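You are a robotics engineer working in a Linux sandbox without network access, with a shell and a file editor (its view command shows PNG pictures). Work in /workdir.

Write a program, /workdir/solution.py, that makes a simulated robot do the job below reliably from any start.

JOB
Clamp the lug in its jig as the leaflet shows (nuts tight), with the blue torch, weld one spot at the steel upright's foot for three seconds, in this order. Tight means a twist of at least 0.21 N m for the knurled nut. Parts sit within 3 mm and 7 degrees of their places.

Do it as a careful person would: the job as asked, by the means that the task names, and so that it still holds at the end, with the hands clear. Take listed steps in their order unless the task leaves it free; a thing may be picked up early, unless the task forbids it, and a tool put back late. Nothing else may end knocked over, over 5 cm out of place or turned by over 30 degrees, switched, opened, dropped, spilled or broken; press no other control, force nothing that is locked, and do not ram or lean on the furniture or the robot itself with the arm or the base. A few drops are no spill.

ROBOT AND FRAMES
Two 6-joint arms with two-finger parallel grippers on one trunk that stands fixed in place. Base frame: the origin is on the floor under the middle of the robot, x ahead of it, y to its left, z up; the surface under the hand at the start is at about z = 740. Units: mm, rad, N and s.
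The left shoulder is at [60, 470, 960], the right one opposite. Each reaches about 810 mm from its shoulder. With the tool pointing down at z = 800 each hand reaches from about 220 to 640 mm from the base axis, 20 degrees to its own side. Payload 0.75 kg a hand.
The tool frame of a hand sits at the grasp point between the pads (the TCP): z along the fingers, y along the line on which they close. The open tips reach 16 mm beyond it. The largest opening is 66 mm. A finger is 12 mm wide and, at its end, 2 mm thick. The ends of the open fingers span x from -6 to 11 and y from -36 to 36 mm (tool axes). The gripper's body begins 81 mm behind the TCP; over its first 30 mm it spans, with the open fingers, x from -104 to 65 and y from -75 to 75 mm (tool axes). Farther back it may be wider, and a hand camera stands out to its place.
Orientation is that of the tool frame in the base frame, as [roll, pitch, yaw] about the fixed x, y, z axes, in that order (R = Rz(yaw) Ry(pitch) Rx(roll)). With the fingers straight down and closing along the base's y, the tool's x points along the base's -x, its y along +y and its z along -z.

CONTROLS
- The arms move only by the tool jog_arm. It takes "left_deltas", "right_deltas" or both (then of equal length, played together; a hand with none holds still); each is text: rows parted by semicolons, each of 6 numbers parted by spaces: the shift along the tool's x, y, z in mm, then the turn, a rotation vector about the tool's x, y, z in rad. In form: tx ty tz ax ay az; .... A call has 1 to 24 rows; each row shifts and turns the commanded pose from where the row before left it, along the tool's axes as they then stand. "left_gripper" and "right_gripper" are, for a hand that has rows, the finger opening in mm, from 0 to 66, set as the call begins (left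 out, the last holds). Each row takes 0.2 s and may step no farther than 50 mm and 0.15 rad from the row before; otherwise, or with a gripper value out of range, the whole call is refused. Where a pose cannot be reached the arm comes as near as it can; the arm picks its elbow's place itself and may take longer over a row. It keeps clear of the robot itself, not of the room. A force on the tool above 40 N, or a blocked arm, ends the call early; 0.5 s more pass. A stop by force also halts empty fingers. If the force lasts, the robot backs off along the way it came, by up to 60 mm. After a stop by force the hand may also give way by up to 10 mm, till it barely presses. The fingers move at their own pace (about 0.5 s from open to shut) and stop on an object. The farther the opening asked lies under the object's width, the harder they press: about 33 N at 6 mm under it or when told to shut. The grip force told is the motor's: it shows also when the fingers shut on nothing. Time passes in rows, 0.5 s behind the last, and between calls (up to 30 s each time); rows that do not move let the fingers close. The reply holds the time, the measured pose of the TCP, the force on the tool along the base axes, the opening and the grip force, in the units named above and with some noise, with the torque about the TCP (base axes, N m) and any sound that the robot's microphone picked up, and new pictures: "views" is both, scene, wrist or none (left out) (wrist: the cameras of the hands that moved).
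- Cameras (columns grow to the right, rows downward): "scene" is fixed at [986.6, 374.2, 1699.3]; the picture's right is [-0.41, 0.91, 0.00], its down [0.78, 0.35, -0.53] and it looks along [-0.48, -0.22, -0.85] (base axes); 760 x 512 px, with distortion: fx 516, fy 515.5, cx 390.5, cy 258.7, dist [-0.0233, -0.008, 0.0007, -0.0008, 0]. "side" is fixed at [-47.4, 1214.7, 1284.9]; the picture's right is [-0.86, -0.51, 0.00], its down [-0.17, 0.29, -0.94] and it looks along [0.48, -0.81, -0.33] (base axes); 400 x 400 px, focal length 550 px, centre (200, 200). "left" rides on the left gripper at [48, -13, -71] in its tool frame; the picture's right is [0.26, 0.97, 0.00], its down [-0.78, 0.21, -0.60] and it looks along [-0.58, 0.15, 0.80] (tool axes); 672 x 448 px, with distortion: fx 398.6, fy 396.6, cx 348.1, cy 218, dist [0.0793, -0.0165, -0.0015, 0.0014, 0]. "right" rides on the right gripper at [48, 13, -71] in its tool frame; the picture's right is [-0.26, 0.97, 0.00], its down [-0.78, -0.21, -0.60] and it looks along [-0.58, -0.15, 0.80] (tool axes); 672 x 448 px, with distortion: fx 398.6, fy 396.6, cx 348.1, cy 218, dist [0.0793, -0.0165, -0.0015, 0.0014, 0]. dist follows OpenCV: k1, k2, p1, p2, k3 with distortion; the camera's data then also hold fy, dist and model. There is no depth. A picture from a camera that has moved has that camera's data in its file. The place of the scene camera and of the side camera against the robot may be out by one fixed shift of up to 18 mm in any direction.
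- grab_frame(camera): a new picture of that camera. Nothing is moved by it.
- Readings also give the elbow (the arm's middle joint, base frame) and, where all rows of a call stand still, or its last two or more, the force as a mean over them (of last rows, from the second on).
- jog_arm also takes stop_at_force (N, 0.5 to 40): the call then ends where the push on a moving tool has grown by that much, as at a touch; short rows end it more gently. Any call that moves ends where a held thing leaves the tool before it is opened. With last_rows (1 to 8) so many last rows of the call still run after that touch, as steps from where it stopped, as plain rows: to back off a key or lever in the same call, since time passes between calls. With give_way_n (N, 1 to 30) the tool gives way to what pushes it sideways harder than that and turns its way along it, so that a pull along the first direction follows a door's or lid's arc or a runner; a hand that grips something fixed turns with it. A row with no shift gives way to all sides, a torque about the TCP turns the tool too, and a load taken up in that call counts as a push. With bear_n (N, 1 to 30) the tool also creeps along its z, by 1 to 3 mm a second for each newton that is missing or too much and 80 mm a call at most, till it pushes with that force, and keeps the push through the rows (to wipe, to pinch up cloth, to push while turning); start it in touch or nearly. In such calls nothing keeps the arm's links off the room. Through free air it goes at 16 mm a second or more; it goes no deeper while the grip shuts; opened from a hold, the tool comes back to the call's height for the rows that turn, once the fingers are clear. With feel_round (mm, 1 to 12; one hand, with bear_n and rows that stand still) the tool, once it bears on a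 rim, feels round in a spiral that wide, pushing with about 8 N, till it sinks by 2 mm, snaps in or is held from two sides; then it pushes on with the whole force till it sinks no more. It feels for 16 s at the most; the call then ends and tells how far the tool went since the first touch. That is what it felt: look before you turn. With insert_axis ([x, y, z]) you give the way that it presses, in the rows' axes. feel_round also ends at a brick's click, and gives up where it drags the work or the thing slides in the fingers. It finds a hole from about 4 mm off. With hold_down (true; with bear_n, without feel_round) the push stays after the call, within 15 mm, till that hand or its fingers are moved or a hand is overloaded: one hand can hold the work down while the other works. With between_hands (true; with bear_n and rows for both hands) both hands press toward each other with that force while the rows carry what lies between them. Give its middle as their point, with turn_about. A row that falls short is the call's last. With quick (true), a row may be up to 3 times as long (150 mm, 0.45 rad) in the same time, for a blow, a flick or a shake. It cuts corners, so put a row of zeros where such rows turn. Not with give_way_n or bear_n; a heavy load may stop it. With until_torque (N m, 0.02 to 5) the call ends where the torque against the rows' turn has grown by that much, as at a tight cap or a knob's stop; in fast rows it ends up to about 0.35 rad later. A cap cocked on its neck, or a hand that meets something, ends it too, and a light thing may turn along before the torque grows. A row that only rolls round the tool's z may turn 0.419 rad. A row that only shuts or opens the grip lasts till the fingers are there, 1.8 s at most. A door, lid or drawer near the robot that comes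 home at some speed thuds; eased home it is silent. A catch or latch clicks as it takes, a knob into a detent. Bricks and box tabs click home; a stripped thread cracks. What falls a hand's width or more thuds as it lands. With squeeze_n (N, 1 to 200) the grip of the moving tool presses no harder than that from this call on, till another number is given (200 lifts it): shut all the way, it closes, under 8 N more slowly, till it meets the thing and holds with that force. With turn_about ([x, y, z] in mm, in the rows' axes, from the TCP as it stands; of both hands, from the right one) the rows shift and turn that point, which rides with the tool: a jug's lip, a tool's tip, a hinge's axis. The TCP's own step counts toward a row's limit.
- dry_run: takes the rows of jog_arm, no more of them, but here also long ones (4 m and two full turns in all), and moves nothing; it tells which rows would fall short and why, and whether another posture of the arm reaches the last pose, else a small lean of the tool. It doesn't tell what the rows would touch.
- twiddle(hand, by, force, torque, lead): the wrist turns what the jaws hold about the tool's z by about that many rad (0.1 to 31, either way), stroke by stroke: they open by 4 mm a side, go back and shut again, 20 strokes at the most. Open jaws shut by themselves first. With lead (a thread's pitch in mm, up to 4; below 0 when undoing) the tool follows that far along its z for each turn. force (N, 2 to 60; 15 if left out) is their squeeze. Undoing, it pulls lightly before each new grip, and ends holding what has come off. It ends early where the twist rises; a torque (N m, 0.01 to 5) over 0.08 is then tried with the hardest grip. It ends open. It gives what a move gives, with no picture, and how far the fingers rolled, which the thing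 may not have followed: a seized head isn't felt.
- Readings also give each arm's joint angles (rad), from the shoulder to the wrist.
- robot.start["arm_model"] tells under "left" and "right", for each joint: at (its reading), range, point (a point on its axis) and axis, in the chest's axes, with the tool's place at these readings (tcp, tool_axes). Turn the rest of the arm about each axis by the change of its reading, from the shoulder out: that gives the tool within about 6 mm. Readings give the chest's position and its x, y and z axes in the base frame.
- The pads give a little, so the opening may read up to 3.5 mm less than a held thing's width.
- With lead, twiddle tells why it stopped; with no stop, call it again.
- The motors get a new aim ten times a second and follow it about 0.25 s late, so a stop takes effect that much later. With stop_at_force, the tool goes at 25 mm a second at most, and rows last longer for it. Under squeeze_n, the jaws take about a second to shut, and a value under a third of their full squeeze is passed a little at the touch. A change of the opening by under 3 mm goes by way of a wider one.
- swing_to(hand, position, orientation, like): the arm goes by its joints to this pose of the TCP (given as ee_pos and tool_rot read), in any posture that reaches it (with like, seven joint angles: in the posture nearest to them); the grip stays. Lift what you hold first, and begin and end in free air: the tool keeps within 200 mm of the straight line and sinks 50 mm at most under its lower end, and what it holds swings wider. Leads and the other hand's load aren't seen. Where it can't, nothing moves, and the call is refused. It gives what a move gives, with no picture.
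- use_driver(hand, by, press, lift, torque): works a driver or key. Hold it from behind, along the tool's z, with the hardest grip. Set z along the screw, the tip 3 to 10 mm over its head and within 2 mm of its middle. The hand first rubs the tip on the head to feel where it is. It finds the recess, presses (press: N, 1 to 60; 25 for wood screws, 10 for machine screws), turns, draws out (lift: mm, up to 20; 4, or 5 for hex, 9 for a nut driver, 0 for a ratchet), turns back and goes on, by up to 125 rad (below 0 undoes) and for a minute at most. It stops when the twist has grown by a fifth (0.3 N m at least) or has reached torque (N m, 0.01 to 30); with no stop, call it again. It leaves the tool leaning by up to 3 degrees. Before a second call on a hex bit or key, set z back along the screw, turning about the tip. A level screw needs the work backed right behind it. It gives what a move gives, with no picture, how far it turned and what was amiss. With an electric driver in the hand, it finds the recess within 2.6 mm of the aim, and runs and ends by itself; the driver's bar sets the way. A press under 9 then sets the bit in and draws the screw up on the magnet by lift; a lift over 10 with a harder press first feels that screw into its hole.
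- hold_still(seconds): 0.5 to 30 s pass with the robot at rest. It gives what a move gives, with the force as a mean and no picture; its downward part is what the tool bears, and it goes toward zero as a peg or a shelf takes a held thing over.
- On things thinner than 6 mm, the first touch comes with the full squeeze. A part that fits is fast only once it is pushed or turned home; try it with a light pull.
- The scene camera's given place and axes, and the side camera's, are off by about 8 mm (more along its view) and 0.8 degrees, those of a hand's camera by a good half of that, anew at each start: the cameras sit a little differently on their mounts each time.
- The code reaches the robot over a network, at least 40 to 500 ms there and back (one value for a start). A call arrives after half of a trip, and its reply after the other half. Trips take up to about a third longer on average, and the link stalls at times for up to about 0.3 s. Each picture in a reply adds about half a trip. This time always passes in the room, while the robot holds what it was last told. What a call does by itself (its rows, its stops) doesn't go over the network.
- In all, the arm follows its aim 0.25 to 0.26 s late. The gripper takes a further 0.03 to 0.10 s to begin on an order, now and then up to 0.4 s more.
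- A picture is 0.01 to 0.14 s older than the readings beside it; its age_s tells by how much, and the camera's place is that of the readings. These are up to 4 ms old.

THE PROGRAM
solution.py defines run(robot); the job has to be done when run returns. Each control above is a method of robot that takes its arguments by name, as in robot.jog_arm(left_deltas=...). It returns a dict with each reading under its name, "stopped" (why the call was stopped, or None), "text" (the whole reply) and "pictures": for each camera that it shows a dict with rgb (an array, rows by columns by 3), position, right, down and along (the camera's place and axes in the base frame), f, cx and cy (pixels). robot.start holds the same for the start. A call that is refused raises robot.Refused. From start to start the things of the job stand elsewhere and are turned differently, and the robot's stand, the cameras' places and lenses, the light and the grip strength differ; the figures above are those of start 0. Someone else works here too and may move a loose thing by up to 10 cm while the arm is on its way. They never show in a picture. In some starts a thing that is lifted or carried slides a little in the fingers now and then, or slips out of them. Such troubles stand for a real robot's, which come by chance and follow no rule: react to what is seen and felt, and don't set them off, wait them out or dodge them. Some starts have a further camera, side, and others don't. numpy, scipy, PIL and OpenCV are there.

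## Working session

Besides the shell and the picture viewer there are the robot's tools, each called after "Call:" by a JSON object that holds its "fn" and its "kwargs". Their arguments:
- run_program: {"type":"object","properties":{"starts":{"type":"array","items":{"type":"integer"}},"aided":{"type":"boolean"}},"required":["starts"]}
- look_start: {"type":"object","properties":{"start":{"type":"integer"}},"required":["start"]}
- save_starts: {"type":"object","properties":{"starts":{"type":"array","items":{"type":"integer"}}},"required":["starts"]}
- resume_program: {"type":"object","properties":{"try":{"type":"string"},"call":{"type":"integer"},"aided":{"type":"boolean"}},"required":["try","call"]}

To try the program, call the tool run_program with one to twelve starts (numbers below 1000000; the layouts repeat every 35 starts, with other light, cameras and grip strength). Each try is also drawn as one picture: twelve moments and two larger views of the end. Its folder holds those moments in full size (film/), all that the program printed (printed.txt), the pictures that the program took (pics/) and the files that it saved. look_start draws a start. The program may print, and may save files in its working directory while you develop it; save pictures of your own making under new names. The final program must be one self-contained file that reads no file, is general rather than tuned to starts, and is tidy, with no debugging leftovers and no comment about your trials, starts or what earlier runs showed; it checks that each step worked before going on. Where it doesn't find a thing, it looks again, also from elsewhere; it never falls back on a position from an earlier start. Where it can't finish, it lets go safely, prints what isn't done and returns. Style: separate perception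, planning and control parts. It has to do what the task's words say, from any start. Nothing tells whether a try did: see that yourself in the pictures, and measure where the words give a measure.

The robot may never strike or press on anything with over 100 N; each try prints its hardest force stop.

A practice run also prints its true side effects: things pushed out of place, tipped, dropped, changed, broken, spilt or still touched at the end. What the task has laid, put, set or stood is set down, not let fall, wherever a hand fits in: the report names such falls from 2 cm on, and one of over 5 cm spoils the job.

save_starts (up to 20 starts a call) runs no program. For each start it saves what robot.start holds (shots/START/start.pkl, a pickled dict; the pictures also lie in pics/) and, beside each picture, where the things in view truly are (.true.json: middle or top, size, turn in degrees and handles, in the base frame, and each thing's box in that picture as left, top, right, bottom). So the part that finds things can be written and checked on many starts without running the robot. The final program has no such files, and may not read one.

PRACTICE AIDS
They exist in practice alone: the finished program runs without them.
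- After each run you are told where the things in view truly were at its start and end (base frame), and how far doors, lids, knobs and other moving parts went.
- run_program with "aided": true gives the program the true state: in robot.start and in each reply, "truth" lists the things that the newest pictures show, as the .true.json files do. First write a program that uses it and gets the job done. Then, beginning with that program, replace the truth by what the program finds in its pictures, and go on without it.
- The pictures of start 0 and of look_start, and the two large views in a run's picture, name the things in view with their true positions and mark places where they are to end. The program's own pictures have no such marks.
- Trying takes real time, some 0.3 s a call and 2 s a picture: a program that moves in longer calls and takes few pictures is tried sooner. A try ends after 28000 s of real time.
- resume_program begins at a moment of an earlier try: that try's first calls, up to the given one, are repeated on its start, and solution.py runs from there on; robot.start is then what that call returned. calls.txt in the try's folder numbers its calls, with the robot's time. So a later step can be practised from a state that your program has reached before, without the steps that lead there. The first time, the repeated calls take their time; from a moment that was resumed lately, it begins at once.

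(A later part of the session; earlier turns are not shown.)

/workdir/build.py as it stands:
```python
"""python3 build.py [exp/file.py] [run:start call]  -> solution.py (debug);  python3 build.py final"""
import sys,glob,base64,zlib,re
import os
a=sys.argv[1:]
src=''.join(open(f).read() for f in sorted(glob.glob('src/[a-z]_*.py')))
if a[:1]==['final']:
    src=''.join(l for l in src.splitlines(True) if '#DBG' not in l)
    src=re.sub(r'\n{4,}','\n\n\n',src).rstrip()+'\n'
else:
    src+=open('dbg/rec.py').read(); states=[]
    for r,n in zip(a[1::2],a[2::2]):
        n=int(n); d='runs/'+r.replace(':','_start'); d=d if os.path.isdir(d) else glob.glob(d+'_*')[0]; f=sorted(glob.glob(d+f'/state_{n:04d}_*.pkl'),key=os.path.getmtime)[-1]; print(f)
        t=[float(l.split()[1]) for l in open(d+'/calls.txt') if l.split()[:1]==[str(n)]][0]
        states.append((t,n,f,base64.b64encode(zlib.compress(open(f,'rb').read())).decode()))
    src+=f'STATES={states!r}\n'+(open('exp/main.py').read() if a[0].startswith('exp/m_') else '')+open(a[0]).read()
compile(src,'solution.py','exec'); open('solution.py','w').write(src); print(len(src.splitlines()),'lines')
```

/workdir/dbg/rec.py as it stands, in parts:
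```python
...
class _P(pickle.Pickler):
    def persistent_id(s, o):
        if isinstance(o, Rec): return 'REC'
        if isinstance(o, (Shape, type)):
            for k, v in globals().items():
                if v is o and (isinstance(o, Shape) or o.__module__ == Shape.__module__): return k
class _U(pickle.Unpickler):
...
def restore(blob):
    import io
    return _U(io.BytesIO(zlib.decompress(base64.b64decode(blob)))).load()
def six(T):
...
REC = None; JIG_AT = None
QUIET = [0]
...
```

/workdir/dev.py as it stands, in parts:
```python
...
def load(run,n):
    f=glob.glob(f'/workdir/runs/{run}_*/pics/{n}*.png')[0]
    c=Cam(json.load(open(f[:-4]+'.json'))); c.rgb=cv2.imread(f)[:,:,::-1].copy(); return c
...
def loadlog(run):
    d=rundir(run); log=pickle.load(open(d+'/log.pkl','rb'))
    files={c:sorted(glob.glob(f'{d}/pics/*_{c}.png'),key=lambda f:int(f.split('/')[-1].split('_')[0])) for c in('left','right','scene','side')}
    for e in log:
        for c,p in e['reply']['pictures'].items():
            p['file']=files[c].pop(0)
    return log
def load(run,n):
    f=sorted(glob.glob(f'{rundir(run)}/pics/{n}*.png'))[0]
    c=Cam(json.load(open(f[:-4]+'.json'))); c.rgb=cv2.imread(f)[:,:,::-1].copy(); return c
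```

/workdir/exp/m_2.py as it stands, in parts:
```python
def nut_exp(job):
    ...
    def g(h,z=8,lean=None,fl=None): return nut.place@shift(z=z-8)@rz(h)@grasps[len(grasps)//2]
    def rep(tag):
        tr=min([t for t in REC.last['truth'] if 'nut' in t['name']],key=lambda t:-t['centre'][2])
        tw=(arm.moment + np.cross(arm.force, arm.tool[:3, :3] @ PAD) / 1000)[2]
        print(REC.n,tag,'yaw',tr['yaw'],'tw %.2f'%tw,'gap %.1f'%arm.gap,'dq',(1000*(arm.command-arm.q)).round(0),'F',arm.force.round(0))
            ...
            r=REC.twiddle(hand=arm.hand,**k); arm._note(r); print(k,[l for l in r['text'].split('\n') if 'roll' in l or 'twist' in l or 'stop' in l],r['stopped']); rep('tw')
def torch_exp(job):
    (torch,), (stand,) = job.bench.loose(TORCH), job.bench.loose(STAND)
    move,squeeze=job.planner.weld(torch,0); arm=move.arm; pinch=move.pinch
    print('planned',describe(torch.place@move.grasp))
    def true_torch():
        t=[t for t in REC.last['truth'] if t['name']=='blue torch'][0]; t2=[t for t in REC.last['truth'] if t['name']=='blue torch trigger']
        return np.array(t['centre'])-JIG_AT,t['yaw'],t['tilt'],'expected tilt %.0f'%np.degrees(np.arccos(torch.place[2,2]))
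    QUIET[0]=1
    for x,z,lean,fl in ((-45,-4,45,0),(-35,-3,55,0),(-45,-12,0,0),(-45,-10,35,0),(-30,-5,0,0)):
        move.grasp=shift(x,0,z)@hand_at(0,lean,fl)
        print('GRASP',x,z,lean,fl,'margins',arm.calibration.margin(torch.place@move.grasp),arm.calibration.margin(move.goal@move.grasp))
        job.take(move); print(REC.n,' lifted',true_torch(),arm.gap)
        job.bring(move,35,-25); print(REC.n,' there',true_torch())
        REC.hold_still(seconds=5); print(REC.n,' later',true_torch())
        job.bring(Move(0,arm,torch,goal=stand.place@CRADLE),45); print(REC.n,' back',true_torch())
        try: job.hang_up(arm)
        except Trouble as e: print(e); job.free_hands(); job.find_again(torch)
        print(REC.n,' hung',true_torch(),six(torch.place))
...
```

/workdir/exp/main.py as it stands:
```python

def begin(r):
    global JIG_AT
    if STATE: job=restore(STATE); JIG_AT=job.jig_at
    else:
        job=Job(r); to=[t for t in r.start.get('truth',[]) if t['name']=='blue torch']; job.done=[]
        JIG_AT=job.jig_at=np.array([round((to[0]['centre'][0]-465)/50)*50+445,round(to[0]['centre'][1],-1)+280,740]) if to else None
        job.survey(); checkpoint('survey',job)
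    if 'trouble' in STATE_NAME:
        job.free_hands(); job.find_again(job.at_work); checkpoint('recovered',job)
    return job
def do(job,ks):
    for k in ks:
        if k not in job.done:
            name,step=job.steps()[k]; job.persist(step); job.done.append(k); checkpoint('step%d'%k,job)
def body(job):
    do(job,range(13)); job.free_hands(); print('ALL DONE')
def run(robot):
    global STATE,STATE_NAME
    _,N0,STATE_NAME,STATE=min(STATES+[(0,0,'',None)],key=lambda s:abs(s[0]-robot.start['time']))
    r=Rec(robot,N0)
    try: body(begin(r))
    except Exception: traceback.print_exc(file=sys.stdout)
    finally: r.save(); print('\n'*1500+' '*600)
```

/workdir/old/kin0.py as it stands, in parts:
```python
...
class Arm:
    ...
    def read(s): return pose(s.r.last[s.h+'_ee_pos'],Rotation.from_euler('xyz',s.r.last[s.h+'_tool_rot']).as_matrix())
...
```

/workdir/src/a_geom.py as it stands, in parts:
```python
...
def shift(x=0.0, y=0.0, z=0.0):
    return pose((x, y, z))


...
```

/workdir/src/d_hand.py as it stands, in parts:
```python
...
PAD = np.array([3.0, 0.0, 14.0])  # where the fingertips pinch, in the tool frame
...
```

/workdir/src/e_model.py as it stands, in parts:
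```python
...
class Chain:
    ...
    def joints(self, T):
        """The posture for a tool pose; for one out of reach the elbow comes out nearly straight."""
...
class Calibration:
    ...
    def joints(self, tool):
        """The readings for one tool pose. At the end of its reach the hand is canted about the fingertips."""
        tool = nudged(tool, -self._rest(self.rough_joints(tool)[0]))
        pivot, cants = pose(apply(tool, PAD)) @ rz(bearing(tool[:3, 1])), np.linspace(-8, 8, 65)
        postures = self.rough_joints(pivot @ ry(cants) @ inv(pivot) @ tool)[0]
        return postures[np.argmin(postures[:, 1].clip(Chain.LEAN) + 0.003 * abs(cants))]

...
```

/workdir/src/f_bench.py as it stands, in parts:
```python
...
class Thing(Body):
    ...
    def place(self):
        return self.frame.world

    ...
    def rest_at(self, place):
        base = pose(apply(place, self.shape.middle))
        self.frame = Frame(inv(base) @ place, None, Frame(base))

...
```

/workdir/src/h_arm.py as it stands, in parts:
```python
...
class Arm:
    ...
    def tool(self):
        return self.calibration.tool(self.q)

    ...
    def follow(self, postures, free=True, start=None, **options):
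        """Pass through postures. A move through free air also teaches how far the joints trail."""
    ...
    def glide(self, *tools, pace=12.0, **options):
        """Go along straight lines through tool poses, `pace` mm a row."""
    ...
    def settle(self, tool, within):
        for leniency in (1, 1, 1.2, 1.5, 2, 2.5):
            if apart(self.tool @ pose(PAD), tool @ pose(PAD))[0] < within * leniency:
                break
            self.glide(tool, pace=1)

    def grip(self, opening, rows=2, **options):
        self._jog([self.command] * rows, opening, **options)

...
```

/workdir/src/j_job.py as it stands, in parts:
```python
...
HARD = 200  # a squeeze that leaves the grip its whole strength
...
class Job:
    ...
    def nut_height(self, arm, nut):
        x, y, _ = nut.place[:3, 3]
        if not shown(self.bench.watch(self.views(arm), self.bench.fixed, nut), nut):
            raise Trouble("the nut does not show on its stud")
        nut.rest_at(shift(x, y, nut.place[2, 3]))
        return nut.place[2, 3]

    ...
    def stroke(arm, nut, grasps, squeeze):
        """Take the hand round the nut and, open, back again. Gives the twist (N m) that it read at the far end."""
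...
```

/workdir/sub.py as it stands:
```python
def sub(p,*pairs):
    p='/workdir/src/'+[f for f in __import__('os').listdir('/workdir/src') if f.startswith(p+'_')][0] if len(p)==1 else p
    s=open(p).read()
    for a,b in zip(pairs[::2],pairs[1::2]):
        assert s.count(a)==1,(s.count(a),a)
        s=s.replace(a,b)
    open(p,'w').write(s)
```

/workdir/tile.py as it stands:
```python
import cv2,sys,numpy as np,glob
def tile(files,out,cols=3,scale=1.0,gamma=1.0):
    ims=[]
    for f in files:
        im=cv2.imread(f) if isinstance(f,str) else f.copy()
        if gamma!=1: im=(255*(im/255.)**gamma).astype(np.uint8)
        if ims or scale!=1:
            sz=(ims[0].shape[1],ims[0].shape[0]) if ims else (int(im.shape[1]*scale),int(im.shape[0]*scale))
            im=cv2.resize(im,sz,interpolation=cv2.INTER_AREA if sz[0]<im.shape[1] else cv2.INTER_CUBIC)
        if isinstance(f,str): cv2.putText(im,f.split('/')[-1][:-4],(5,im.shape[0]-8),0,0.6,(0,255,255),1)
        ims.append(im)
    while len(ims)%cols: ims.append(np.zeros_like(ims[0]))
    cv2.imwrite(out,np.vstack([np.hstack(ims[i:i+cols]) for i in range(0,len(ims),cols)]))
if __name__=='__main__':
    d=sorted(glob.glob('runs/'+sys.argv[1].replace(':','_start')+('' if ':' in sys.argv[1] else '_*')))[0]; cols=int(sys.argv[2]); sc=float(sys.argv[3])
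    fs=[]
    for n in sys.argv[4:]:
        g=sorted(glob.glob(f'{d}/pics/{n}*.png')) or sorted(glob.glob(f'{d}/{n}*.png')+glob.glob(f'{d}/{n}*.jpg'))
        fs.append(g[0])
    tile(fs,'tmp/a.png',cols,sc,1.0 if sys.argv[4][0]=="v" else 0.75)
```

```bash
cd /workdir; python3 - <<'E'
from sub import sub
sub('dbg/rec.py','''        if isinstance(o, (Shape, type)):
            for k, v in globals().items():
                if v is o and (isinstance(o, Shape) or''','''        if isinstance(o, (Shape, Kind, type)):
            for k, v in globals().items():
                if v is o and (isinstance(o, (Shape, Kind)) or''',
'''    return _U(io.BytesIO(zlib.decompress(base64.b64decode(blob)))).load()''','''    job = _U(io.BytesIO(zlib.decompress(base64.b64decode(blob)))).load()
    for t in job.bench.things + [a.held for a in job.arms if a.held] + [job.at_work] * bool(job.at_work): t.kind = globals()[t.kind.name.upper()]; t.shape = t.kind.shape
    return job''')
s=open('exp/m_2.py').read()
a=s.index("    def rep(tag)"); b=s.index("def torch_exp")
s=s[:a]+'''    def yaw(): return min([t for t in REC.last['truth'] if 'nut' in t['name']],key=lambda t:-t['centre'][2])['yaw']
    def rep(tag):
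        tw=(arm.moment + np.cross(arm.force, arm.tool[:3, :3] @ PAD) / 1000)[2]
        print(REC.n,tag,'yaw',yaw(),'tw %.2f'%tw,'roll %.2f'%-(arm.moment@arm.tool[:3,2]),'dq',(1000*(arm.command-arm.q)).round(0)[3:])
    def short(z,sq,n,k=6,gs=grasps):
        gs=shift(z=z-8)@gs[max(0,len(gs)//2-k//2):][:k]; out=[]
        for _ in range(n):
            tw=job.stroke(arm,nut,gs,sq); out.append('%.2f,%d'%(tw,yaw()))
        print(REC.n,'z',z,'sq',sq,'k',k,*out)
    def turn(a,b,z,step):
        for h in np.arange(a,b,step*np.sign(b-a))[1:]:
            arm.follow([arm.calibration.joints(g(h,z))]*4,free=False); rep('h%g'%h)
    QUIET[0]=1; last=999
    for _ in range(10):
        tw=job.stroke(arm,nut,grasps[len(grasps)//2-6:][:12],5); print(REC.n,'light',yaw(),'%.2f'%tw,'h %.2f'%(job.nut_height(arm,nut)-40)); nut.rest_at(shift(*nut.place[:2,3],40))
        if abs(yaw()-last)<3: break
        last=yaw()
    short(8,0,2); short(8,10,2); short(8,16,2); short(8,22,2); short(8,HARD,4); short(13,HARD,3); short(4.5,HARD,3); short(8,HARD,3,3); short(8,HARD,3,12)
    arm.glide(g(-30),pace=3,opening=44); arm.settle(g(-30),0.7); arm.grip(0,rows=4,squeeze_n=HARD); rep('grip')
    turn(-30,22,8,3); turn(21,-45,8,3); arm.grip(44)
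'''+s[b:]
open('exp/m_2.py','w').write(s)
E
python3 build.py exp/m_2.py 021:34 240 021:0 339 021:3 367
```

```text
runs/021_start34/state_0240_run_down.pkl
runs/021_start0/state_0339_run_down.pkl
runs/021_start3/state_0367_step11.pkl
2232 lines
```

Call:
{"fn": "resume_program", "kwargs": {"try": "021_start3", "call": 367, "aided": true}}

```text
start 3: the program ran to its end; ended at 1031 s after 206 calls; force stops 0; side effects: none; picture: runs/025_start3/film.png
truly, at the start (base frame, mm): slotted plate middle [493.0, 375.0, 764.0], turned -82.0 degrees; steel upright middle [579.0, 447.0, 785.0], turned 8.0 degrees; gusset middle [588.0, 388.0, 771.0], turned -82.0 degrees; strap clamp middle [416.0, 175.0, 746.0], turned -29.0 degrees; gusset middle [596.0, 328.0, 771.0], turned -82.0 degrees; strap clamp middle [586.0, 111.0, 746.0], turned -24.0 degrees; knurled nut middle [351.0, -180.0, 749.0], turned 107.0 degrees; knurled nut middle [356.0, -412.0, 749.0], turned 103.0 degrees; blue torch middle [515.0, -311.0, 796.0], turned -90.0 degrees; blue torch trigger middle [515.0, -310.0, 835.0], slid to -0.0 (shut 0.0, open 5.0); slotted board middle [542.0, 382.0, 750.0], turned -82.0 degrees
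truly, at the end (base frame, mm): slotted plate middle [495.0, -30.0, 764.0], turned 0.0 degrees; steel upright middle [495.0, -37.0, 796.0], turned 0.0 degrees; gusset middle [470.0, -18.0, 782.0], turned 0.0 degrees; strap clamp middle [416.0, 175.0, 746.0], turned -29.0 degrees; gusset middle [520.0, -18.0, 782.0], turned 0.0 degrees; strap clamp middle [586.0, 111.0, 746.0], turned -24.0 degrees; knurled nut middle [351.0, -180.0, 749.0], turned 107.0 degrees; knurled nut middle [356.0, -412.0, 749.0], turned 103.0 degrees; blue torch middle [516.0, -315.0, 796.0], turned -90.0 degrees; blue torch trigger middle [516.0, -314.0, 835.0], slid to -0.0 (shut 0.0, open 5.0); blue torch hose middle [666.0, -465.0, 756.0]; slotted board middle [541.0, 382.0, 750.0], turned -82.0 degrees; tack welder switch middle [869.0, -450.0, 851.0], turned to 90.0 degrees (shut 0.0, open 90.0)
truly, parts that move: blue torch trigger slides from 0 (shut) to 5 (open) mm: -0 at the start, -0 to -0 on the way, -0 at the end; tack welder switch turns from 0 (shut) to 90 (open) degrees: 90 at the start, 90 to 90 on the way, 90 at the end
expected tilt 0') 31.8
548  there (array([-120., -121.,  136.]), -107.0, 80, 'expected tilt 53')
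549  later (array([-120., -121.,  135.]), -107.0, 80, 'expected tilt 53')
552  back (array([  20., -291.,   94.]), -90.0, 20, 'expected tilt 1')
573  hung (array([  21., -285.,   56.]), -90.0, 0, 'expected tilt 0') [  21.51 -284.31   76.81    0.28   -0.19   89.93]
calls 573 pics 35 wait 401 total 429
```

Call:
{"fn": "resume_program", "kwargs": {"try": "021_start0", "call": 339, "aided": true}}

```text
start 0: the program ran to its end; ended at 988 s after 156 calls; force stops 0; side effects: none; picture: runs/026_start0/film.png
truly, at the start (base frame, mm): slotted plate middle [460.0, 435.0, 764.0], turned -123.0 degrees; steel upright middle [572.0, 434.0, 785.0], turned -33.0 degrees; gusset middle [540.0, 383.0, 771.0], turned -123.0 degrees; strap clamp middle [386.0, 138.0, 746.0], turned -137.0 degrees; gusset middle [508.0, 333.0, 771.0], turned -123.0 degrees; strap clamp middle [567.0, 190.0, 746.0], turned 117.0 degrees; knurled nut middle [424.0, -169.0, 749.0], turned -5.0 degrees; knurled nut middle [399.0, -455.0, 749.0], turned -101.0 degrees; blue torch middle [515.0, -261.0, 796.0], turned -90.0 degrees; slotted board middle [502.0, 408.0, 750.0], turned -123.0 degrees; blue torch trigger middle [515.0, -260.0, 835.0], slid to -0.0 (shut 0.0, open 5.0)
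truly, at the end (base frame, mm): slotted plate middle [495.0, 20.0, 764.0], turned 0.0 degrees; steel upright middle [572.0, 434.0, 785.0], turned -33.0 degrees; gusset middle [540.0, 383.0, 771.0], turned -123.0 degrees; strap clamp middle [572.0, 20.0, 774.0], turned 1.0 degrees; gusset middle [508.0, 333.0, 771.0], turned -123.0 degrees; strap clamp middle [567.0, 190.0, 746.0], turned 117.0 degrees; knurled nut middle [424.0, -169.0, 749.0], turned -5.0 degrees; knurled nut middle [568.0, 20.0, 789.0], turned -19.0 degrees; blue torch middle [515.0, -261.0, 796.0], turned -90.0 degrees; blue torch trigger middle [515.0, -260.0, 835.0], slid to -0.0 (shut 0.0, open 5.0); leaflet middle [806.0, 334.0, 873.0], turned -102.0 degrees; slotted board middle [502.0, 408.0, 750.0], turned -123.0 degrees; blue torch hose middle [669.0, -411.0, 756.0]
truly, parts that move: blue torch trigger slides from 0 (shut) to 5 (open) mm: -0 at the start, -0 to -0 on the way, -0 at the end
.28 dq [ -7. -16.  17.]
489 h-27 yaw -18.0 tw 0.28 roll 0.27 dq [-15. -20.  26.]
490 h-30 yaw -18.0 tw 0.37 roll 0.23 dq [-2. -8.  9.]
491 h-33 yaw -19.0 tw 0.24 roll 0.24 dq [-11. -11.  18.]
492 h-36 yaw -19.0 tw 0.12 roll 0.18 dq [-12. -12.  14.]
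493 h-39 yaw -19.0 tw 0.14 roll 0.13 dq [-18. -15.  24.]
494 h-42 yaw -19.0 tw 0.07 roll 0.11 dq [-10. -18.  16.]
calls 495 pics 6 wait 247 total 250
```

Call:
{"fn": "resume_program", "kwargs": {"try": "021_start34", "call": 240, "aided": true}}

```text
start 34: the program ran to its end; ended at 837 s after 149 calls; force stops 0; side effects: none; picture: runs/027_start34/film.png
truly, at the start (base frame, mm): slotted plate middle [339.0, 407.0, 764.0], turned -89.0 degrees; steel upright middle [433.0, 469.0, 785.0], turned 1.0 degrees; gusset middle [435.0, 409.0, 771.0], turned -89.0 degrees; strap clamp middle [374.0, 238.0, 746.0], turned -45.0 degrees; gusset middle [436.0, 349.0, 771.0], turned -89.0 degrees; strap clamp middle [383.0, 158.0, 746.0], turned 111.0 degrees; knurled nut middle [366.0, -111.0, 749.0], turned 141.0 degrees; knurled nut middle [321.0, -212.0, 749.0], turned -9.0 degrees; blue torch middle [465.0, -261.0, 796.0], turned -90.0 degrees; blue torch trigger middle [465.0, -260.0, 835.0], slid to -0.0 (shut 0.0, open 5.0); slotted board middle [389.0, 408.0, 750.0], turned -89.0 degrees; leaflet middle [729.0, 332.0, 873.0], turned -102.0 degrees
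truly, at the end (base frame, mm): slotted plate middle [445.0, 20.0, 764.0], turned 0.0 degrees; steel upright middle [433.0, 469.0, 785.0], turned 1.0 degrees; gusset middle [435.0, 409.0, 771.0], turned -89.0 degrees; strap clamp middle [368.0, 20.0, 774.0], turned 180.0 degrees; gusset middle [436.0, 349.0, 771.0], turned -89.0 degrees; strap clamp middle [383.0, 158.0, 746.0], turned 111.0 degrees; knurled nut middle [366.0, -111.0, 749.0], turned 141.0 degrees; knurled nut middle [372.0, 20.0, 789.0], turned 2.0 degrees; blue torch middle [465.0, -261.0, 796.0], turned -90.0 degrees; blue torch trigger middle [465.0, -260.0, 835.0], slid to -0.0 (shut 0.0, open 5.0); blue torch hose middle [619.0, -411.0, 756.0]; slotted board middle [389.0, 408.0, 750.0], turned -89.0 degrees
truly, parts that move: blue torch trigger slides from 0 (shut) to 5 (open) mm: -0 at the start, -0 to -0 on the way, -0 at the end
43 roll 0.40 dq [ -5. -44.  38.]
383 h-27 yaw 3.0 tw 0.44 roll 0.40 dq [ -4. -43.  33.]
384 h-30 yaw 3.0 tw 0.40 roll 0.36 dq [ -6. -38.  35.]
385 h-33 yaw 2.0 tw 0.32 roll 0.28 dq [ -5. -38.  34.]
386 h-36 yaw 2.0 tw 0.34 roll 0.30 dq [ -6. -38.  37.]
387 h-39 yaw 2.0 tw 0.29 roll 0.25 dq [ -8. -36.  35.]
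388 h-42 yaw 2.0 tw 0.26 roll 0.23 dq [ -4. -34.  25.]
calls 389 pics 9 wait 260 total 265
```

```bash
cd /workdir; ls runs | tail -3; ./pr 025:3; ./pr 026:0; ./pr 027:34
```

```text
025_start3
026_start0
027_start34
planned head 92 lean 15 camz -0.3
GRASP -45 -4 45 0 margins 0.5963432631944725 0.32542442160863205
381 lifted (array([19., -281., 82.]), -90.0, 0, expected tilt 1) 31.8
384 there (array([-116., -115., 133.]), -122.0, 69, expected tilt 53)
385 later (array([-117., -115., 132.]), -122.0, 69, expected tilt 53)
388 back (array([16., -291., 84.]), -85.0, 23, expected tilt 1)
the torch does not show in the fingers
409 hung (array([21., -282., 56.]), -91.0, 0, expected tilt 0) [21.03 -281.55 75.91 0.1 -0.45 89.4]
GRASP -35 -3 55 0 margins 0.5376239962355807 -0.05608550131942769
424 lifted (array([18., -283., 83.]), -90.0, 1, expected tilt 1) 31.8
427 there (array([-108., -121., 138.]), -134.0, 61, expected tilt 53)
428 later (array([-108., -121., 137.]), -134.0, 62, expected tilt 53)
431 back (array([19., -287., 97.]), -87.0, 8, expected tilt 1)
the torch does not show in the fingers
451 hung (array([21., -285., 56.]), -90.0, 0, expected tilt 0) [21.03 -284.5 75.5 0.17 0.11 90.03]
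GRASP -45 -12 0 0 margins 0.6650181483996156 0.5918682310037191
463 lifted (array([19., -288., 81.]), -90.0, 1, expected tilt 1) 31.8
466 there (array([-130., -117., 127.]), -99.0, 82, expected tilt 53)
467 later (array([-131., -116., 127.]), -99.0, 82, expected tilt 53)
470 back (array([19., -289., 84.]), -90.0, 23, expected tilt 1)
the torch does not show in the fingers
491 hung (array([20., -280., 56.]), -90.0, 0, expected tilt 0) [20.36 -279.51 74.84 0.03 -0.02 89.9]
GRASP -45 -10 35 0 margins 0.6392452576698343 0.4982288430840399
503 lifted (array([19., -282., 81.]), -90.0, 1, expected tilt 0) 31.8
506 there (array([-121., -113., 131.]), -114.0, 74, expected tilt 53)
507 later (array([-122., -113., 130.]), -114.0, 74, expected tilt 53)
510 back (array([22., -286., 82.]), -90.0, 22, expected tilt 0)
the torch does not show in the fingers
532 hung (array([21., -279., 56.]), -90.0, 0, expected tilt 1) [22.26 -279.42 78.49 -0.51 -0.61 89.81]
GRASP -30 -5 0 0 margins 0.6730782534632247 0.5452864408057961
545 lifted (array([21., -278., 84.]), -90.0, 1, expected tilt 0) 31.8
548 there (array([-120., -121., 136.]), -107.0, 80, expected tilt 53)
549 later (array([-120., -121., 135.]), -107.0, 80, expected tilt 53)
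552 back (array([20., -291., 94.]), -90.0, 20, expected tilt 1)
573 hung (array([21., -285., 56.]), -90.0, 0, expected tilt 0) [21.51 -284.31 76.81 0.28 -0.19 89.93]
calls 573 pics 35 wait 401 total 429
347 light 157.0 0.14 h 0.40
352 light 95.0 0.13 h 0.30
358 light 38.0 0.13 h 0.12
361 light 19.0 0.16 h -0.14
364 light 17.0 0.15 h -0.33
371 z 8 sq 0 k 6 0.06,17 0.08,17
376 z 8 sq 10 k 6 0.09,16 0.05,15
380 z 8 sq 16 k 6 0.22,8 0.17,8
386 z 8 sq 22 k 6 0.17,6 0.20,6
395 z 8 sq 200 k 6 0.41,-1 0.49,-3 0.49,-5 0.46,-5
412 z 13 sq 200 k 6 0.50,-5 0.51,-6 0.50,-6
420 z 4.5 sq 200 k 6 0.41,-8 0.25,-10 0.11,-16
438 z 8 sq 200 k 3 0.25,-16 0.18,-17 0.27,-17
449 z 8 sq 200 k 12 0.41,-18 0.37,-22 0.54,-22
456 grip yaw -22.0 tw 0.05 roll 0.12 dq [-15. -20. 14.]
457 h-27 yaw -22.0 tw -0.01 roll -0.05 dq [-11. -17. 3.]
458 h-24 yaw -22.0 tw -0.27 roll -0.12 dq [-4. -8. -11.]
459 h-21 yaw -21.0 tw -0.36 roll -0.22 dq [-7. -24. -11.]
460 h-18 yaw -20.0 tw -0.36 roll -0.26 dq [-6. -18. -8.]
461 h-15 yaw -20.0 tw -0.21 roll -0.25 dq [-1. -24. -17.]
462 h-12 yaw -20.0 tw -0.19 roll -0.21 dq [-9. -12. -4.]
463 h-9 yaw -19.0 tw -0.12 roll -0.18 dq [3. -19. -20.]
464 h-6 yaw -19.0 tw -0.07 roll -0.11 dq [-2. -19. -11.]
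465 h-3 yaw -19.0 tw -0.04 roll -0.14 dq [18. -25. -33.]
466 h0 yaw -19.0 tw -0.01 roll -0.10 dq [3. -26. -14.]
467 h3 yaw -19.0 tw 0.07 roll 0.11 dq [1. -22. -3.]
468 h6 yaw -19.0 tw 0.03 roll 0.00 dq [-2. -14. -4.]
469 h9 yaw -19.0 tw -0.10 roll -0.13 dq [-3. -15. -10.]
470 h12 yaw -18.0 tw -0.54 roll -0.34 dq [10. -10. -29.]
471 h15 yaw -18.0 tw -0.24 roll -0.26 dq [9. -22. -29.]
472 h18 yaw -18.0 tw -0.18 roll -0.18 dq [3. -18. -18.]
473 h21 yaw -18.0 tw -0.26 roll -0.26 dq [13. -10. -31.]
474 h18 yaw -18.0 tw 0.05 roll -0.11 dq [3. 5. -7.]
475 h15 yaw -18.0 tw 0.08 roll -0.01 dq [-6. -7. 1.]
476 h12 yaw -18.0 tw 0.13 roll -0.01 dq [-5. -3. 3.]
477 h9 yaw -18.0 tw 0.22 roll 0.11 dq [4. -16. 1.]
478 h6 yaw -18.0 tw 0.23 roll 0.26 dq [-1. -24. 14.]
479 h3 yaw -18.0 tw 0.29 roll 0.22 dq [1. -9. 6.]
480 h0 yaw -18.0 tw 0.27 roll 0.11 dq [7. -17. 0.]
481 h-3 yaw -18.0 tw 0.19 roll 0.15 dq [2. -13. 2.]
482 h-6 yaw -18.0 tw 0.10 roll 0.13 dq [-5. -17. 10.]
483 h-9 yaw -18.0 tw 0.11 roll 0.05 dq [6. -17. -8.]
484 h-12 yaw -18.0 tw 0.19 roll 0.07 dq [-4. -16. 4.]
485 h-15 yaw -18.0 tw 0.10 roll -0.09 dq [-19. -19. 17.]
486 h-18 yaw -18.0 tw 0.15 roll -0.02 dq [-8. -8. 3.]
487 h-21 yaw -18.0 tw 0.25 roll 0.13 dq [-6. -17. 8.]
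488 h-24 yaw -18.0 tw 0.28 roll 0.28 dq [-7. -16. 17.]
489 h-27 yaw -18.0 tw 0.28 roll 0.27 dq [-15. -20. 26.]
490 h-30 yaw -18.0 tw 0.37 roll 0.23 dq [-2. -8. 9.]
491 h-33 yaw -19.0 tw 0.24 roll 0.24 dq [-11. -11. 18.]
492 h-36 yaw -19.0 tw 0.12 roll 0.18 dq [-12. -12. 14.]
493 h-39 yaw -19.0 tw 0.14 roll 0.13 dq [-18. -15. 24.]
494 h-42 yaw -19.0 tw 0.07 roll 0.11 dq [-10. -18. 16.]
calls 495 pics 6 wait 247 total 250
245 light -26.0 0.11 h 0.82
249 light -91.0 0.10 h -0.14
255 light -156.0 0.15 h -0.26
259 light 143.0 0.17 h 0.38
266 light 84.0 0.11 h 0.12
269 light 28.0 0.14 h 0.19
273 light 23.0 0.16 h 0.91
278 light 23.0 0.15 h -0.03
285 z 8 sq 0 k 6 0.10,23 0.09,23
293 z 8 sq 10 k 6 0.28,18 0.25,18
297 z 8 sq 16 k 6 0.32,18 0.26,16
302 z 8 sq 22 k 6 0.33,15 0.28,15
310 z 8 sq 200 k 6 0.23,7 0.30,3 0.28,3 0.18,3
319 z 13 sq 200 k 6 0.29,2 0.15,2 0.30,2
327 z 4.5 sq 200 k 6 0.27,1 0.28,1 0.26,1
340 z 8 sq 200 k 3 0.37,1 0.41,1 0.46,0
346 z 8 sq 200 k 12 0.52,4 0.06,2 0.04,0
350 grip yaw 0.0 tw 0.15 roll 0.13 dq [-6. -31. 22.]
351 h-27 yaw 0.0 tw -0.18 roll -0.15 dq [-6. -50. 7.]
352 h-24 yaw 0.0 tw -0.11 roll -0.14 dq [-2. -45. 6.]
353 h-21 yaw 0.0 tw -0.29 roll -0.31 dq [1. -43. -0.]
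354 h-18 yaw 0.0 tw -0.32 roll -0.34 dq [-1. -41. -3.]
355 h-15 yaw 2.0 tw -0.43 roll -0.46 dq [-3. -42. -2.]
356 h-12 yaw 5.0 tw -0.40 roll -0.42 dq [-5. -40. -1.]
357 h-9 yaw 8.0 tw -0.31 roll -0.33 dq [-6. -37. 6.]
358 h-6 yaw 11.0 tw -0.24 roll -0.28 dq [-5. -33. 2.]
359 h-3 yaw 14.0 tw -0.23 roll -0.22 dq [-7. -40. 7.]
360 h0 yaw 17.0 tw -0.24 roll -0.26 dq [-4. -38. 3.]
361 h3 yaw 20.0 tw -0.14 roll -0.16 dq [-2. -35. 7.]
362 h6 yaw 23.0 tw -0.11 roll -0.13 dq [-3. -32. 5.]
363 h9 yaw 26.0 tw -0.17 roll -0.16 dq [-4. -34. 12.]
364 h12 yaw 29.0 tw -0.15 roll -0.14 dq [-3. -30. 14.]
365 h15 yaw 33.0 tw -0.14 roll -0.13 dq [-4. -36. 14.]
366 h18 yaw 35.0 tw -0.11 roll -0.10 dq [-5. -36. 9.]
367 h21 yaw 39.0 tw -0.11 roll -0.10 dq [-5. -37. 12.]
368 h18 yaw 36.0 tw 0.13 roll 0.13 dq [-4. -38. 26.]
369 h15 yaw 33.0 tw 0.20 roll 0.18 dq [-4. -39. 24.]
370 h12 yaw 30.0 tw 0.18 roll 0.15 dq [-4. -41. 27.]
371 h9 yaw 28.0 tw 0.13 roll 0.11 dq [-4. -39. 28.]
372 h6 yaw 25.0 tw 0.24 roll 0.21 dq [-3. -38. 31.]
373 h3 yaw 23.0 tw 0.18 roll 0.15 dq [-5. -37. 30.]
374 h0 yaw 20.0 tw 0.22 roll 0.19 dq [-4. -35. 30.]
375 h-3 yaw 18.0 tw 0.25 roll 0.22 dq [-4. -33. 32.]
376 h-6 yaw 16.0 tw 0.30 roll 0.27 dq [-1. -31. 29.]
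377 h-9 yaw 13.0 tw 0.30 roll 0.31 dq [-1. -44. 31.]
378 h-12 yaw 11.0 tw 0.40 roll 0.38 dq [-1. -45. 30.]
379 h-15 yaw 8.0 tw 0.40 roll 0.36 dq [-1. -45. 33.]
380 h-18 yaw 6.0 tw 0.46 roll 0.44 dq [-3. -46. 35.]
381 h-21 yaw 4.0 tw 0.48 roll 0.44 dq [-3. -45. 40.]
382 h-24 yaw 3.0 tw 0.43 roll 0.40 dq [-5. -44. 38.]
383 h-27 yaw 3.0 tw 0.44 roll 0.40 dq [-4. -43. 33.]
384 h-30 yaw 3.0 tw 0.40 roll 0.36 dq [-6. -38. 35.]
385 h-33 yaw 2.0 tw 0.32 roll 0.28 dq [-5. -38. 34.]
386 h-36 yaw 2.0 tw 0.34 roll 0.30 dq [-6. -38. 37.]
387 h-39 yaw 2.0 tw 0.29 roll 0.25 dq [-8. -36. 35.]
388 h-42 yaw 2.0 tw 0.26 roll 0.23 dq [-4. -34. 25.]
calls 389 pics 9 wait 260 total 265
```

```bash
cd /workdir; ls runs/026_start0/pics runs/027_start34/pics | grep png | head -30; python3 - <<'E'
import cv2,glob,numpy as np
from tile import tile
a=sorted(glob.glob('runs/026_start0/pics/*left.png'))[-3:]; b=sorted(glob.glob('runs/027_start34/pics/*left.png'))[-3:]
tile(a+b,'tmp/a.png',3,0.9,0.7)
E
```

```text
389_left.png
398_left.png
403_left.png
410_left.png
413_left.png
416_left.png
281_left.png
287_left.png
292_left.png
298_left.png
302_left.png
310_left.png
313_left.png
317_left.png
323_left.png
```

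View /workdir/tmp/a.png

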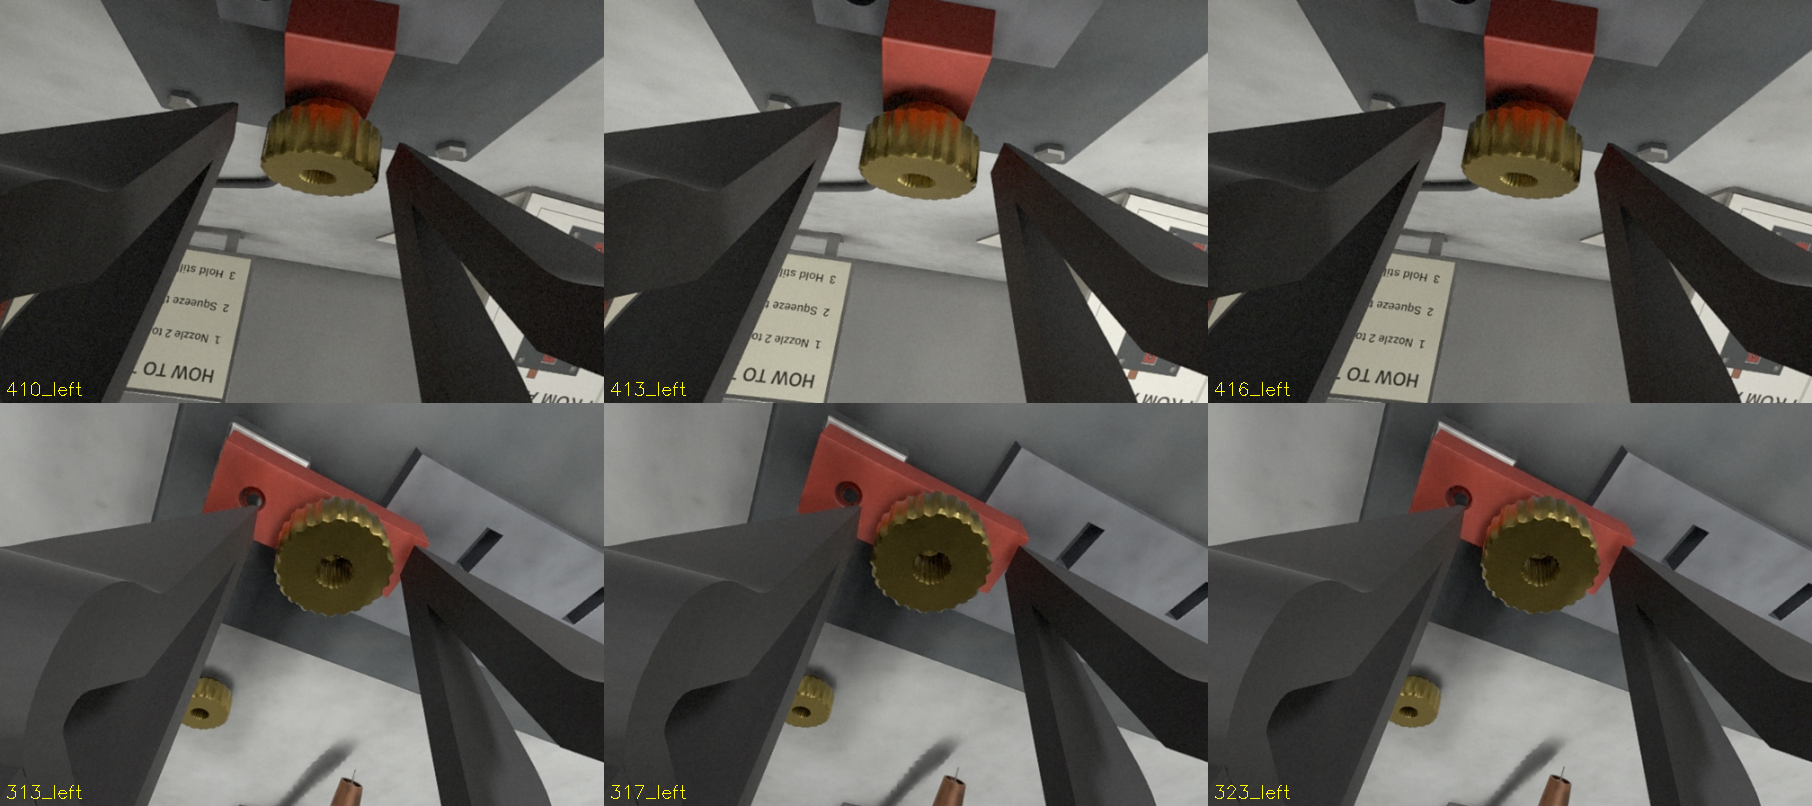

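```bash
cd /workdir; python3 - <<'E'
from al import *
fs=[]
for r,n in (('021:3',700),('021:2',513),('021:16',494),('021:4',431),('021:14',344)):
    L=loadlog(r)
    for e in L:
        if e['n'] in (n,n+1) and e['reply']['pictures']:
            fs.append(list(e['reply']['pictures'].values())[0]['file'])
tile(fs,'tmp/a.png',4,0.7,0.7)
E
```

```text
(no output)
```

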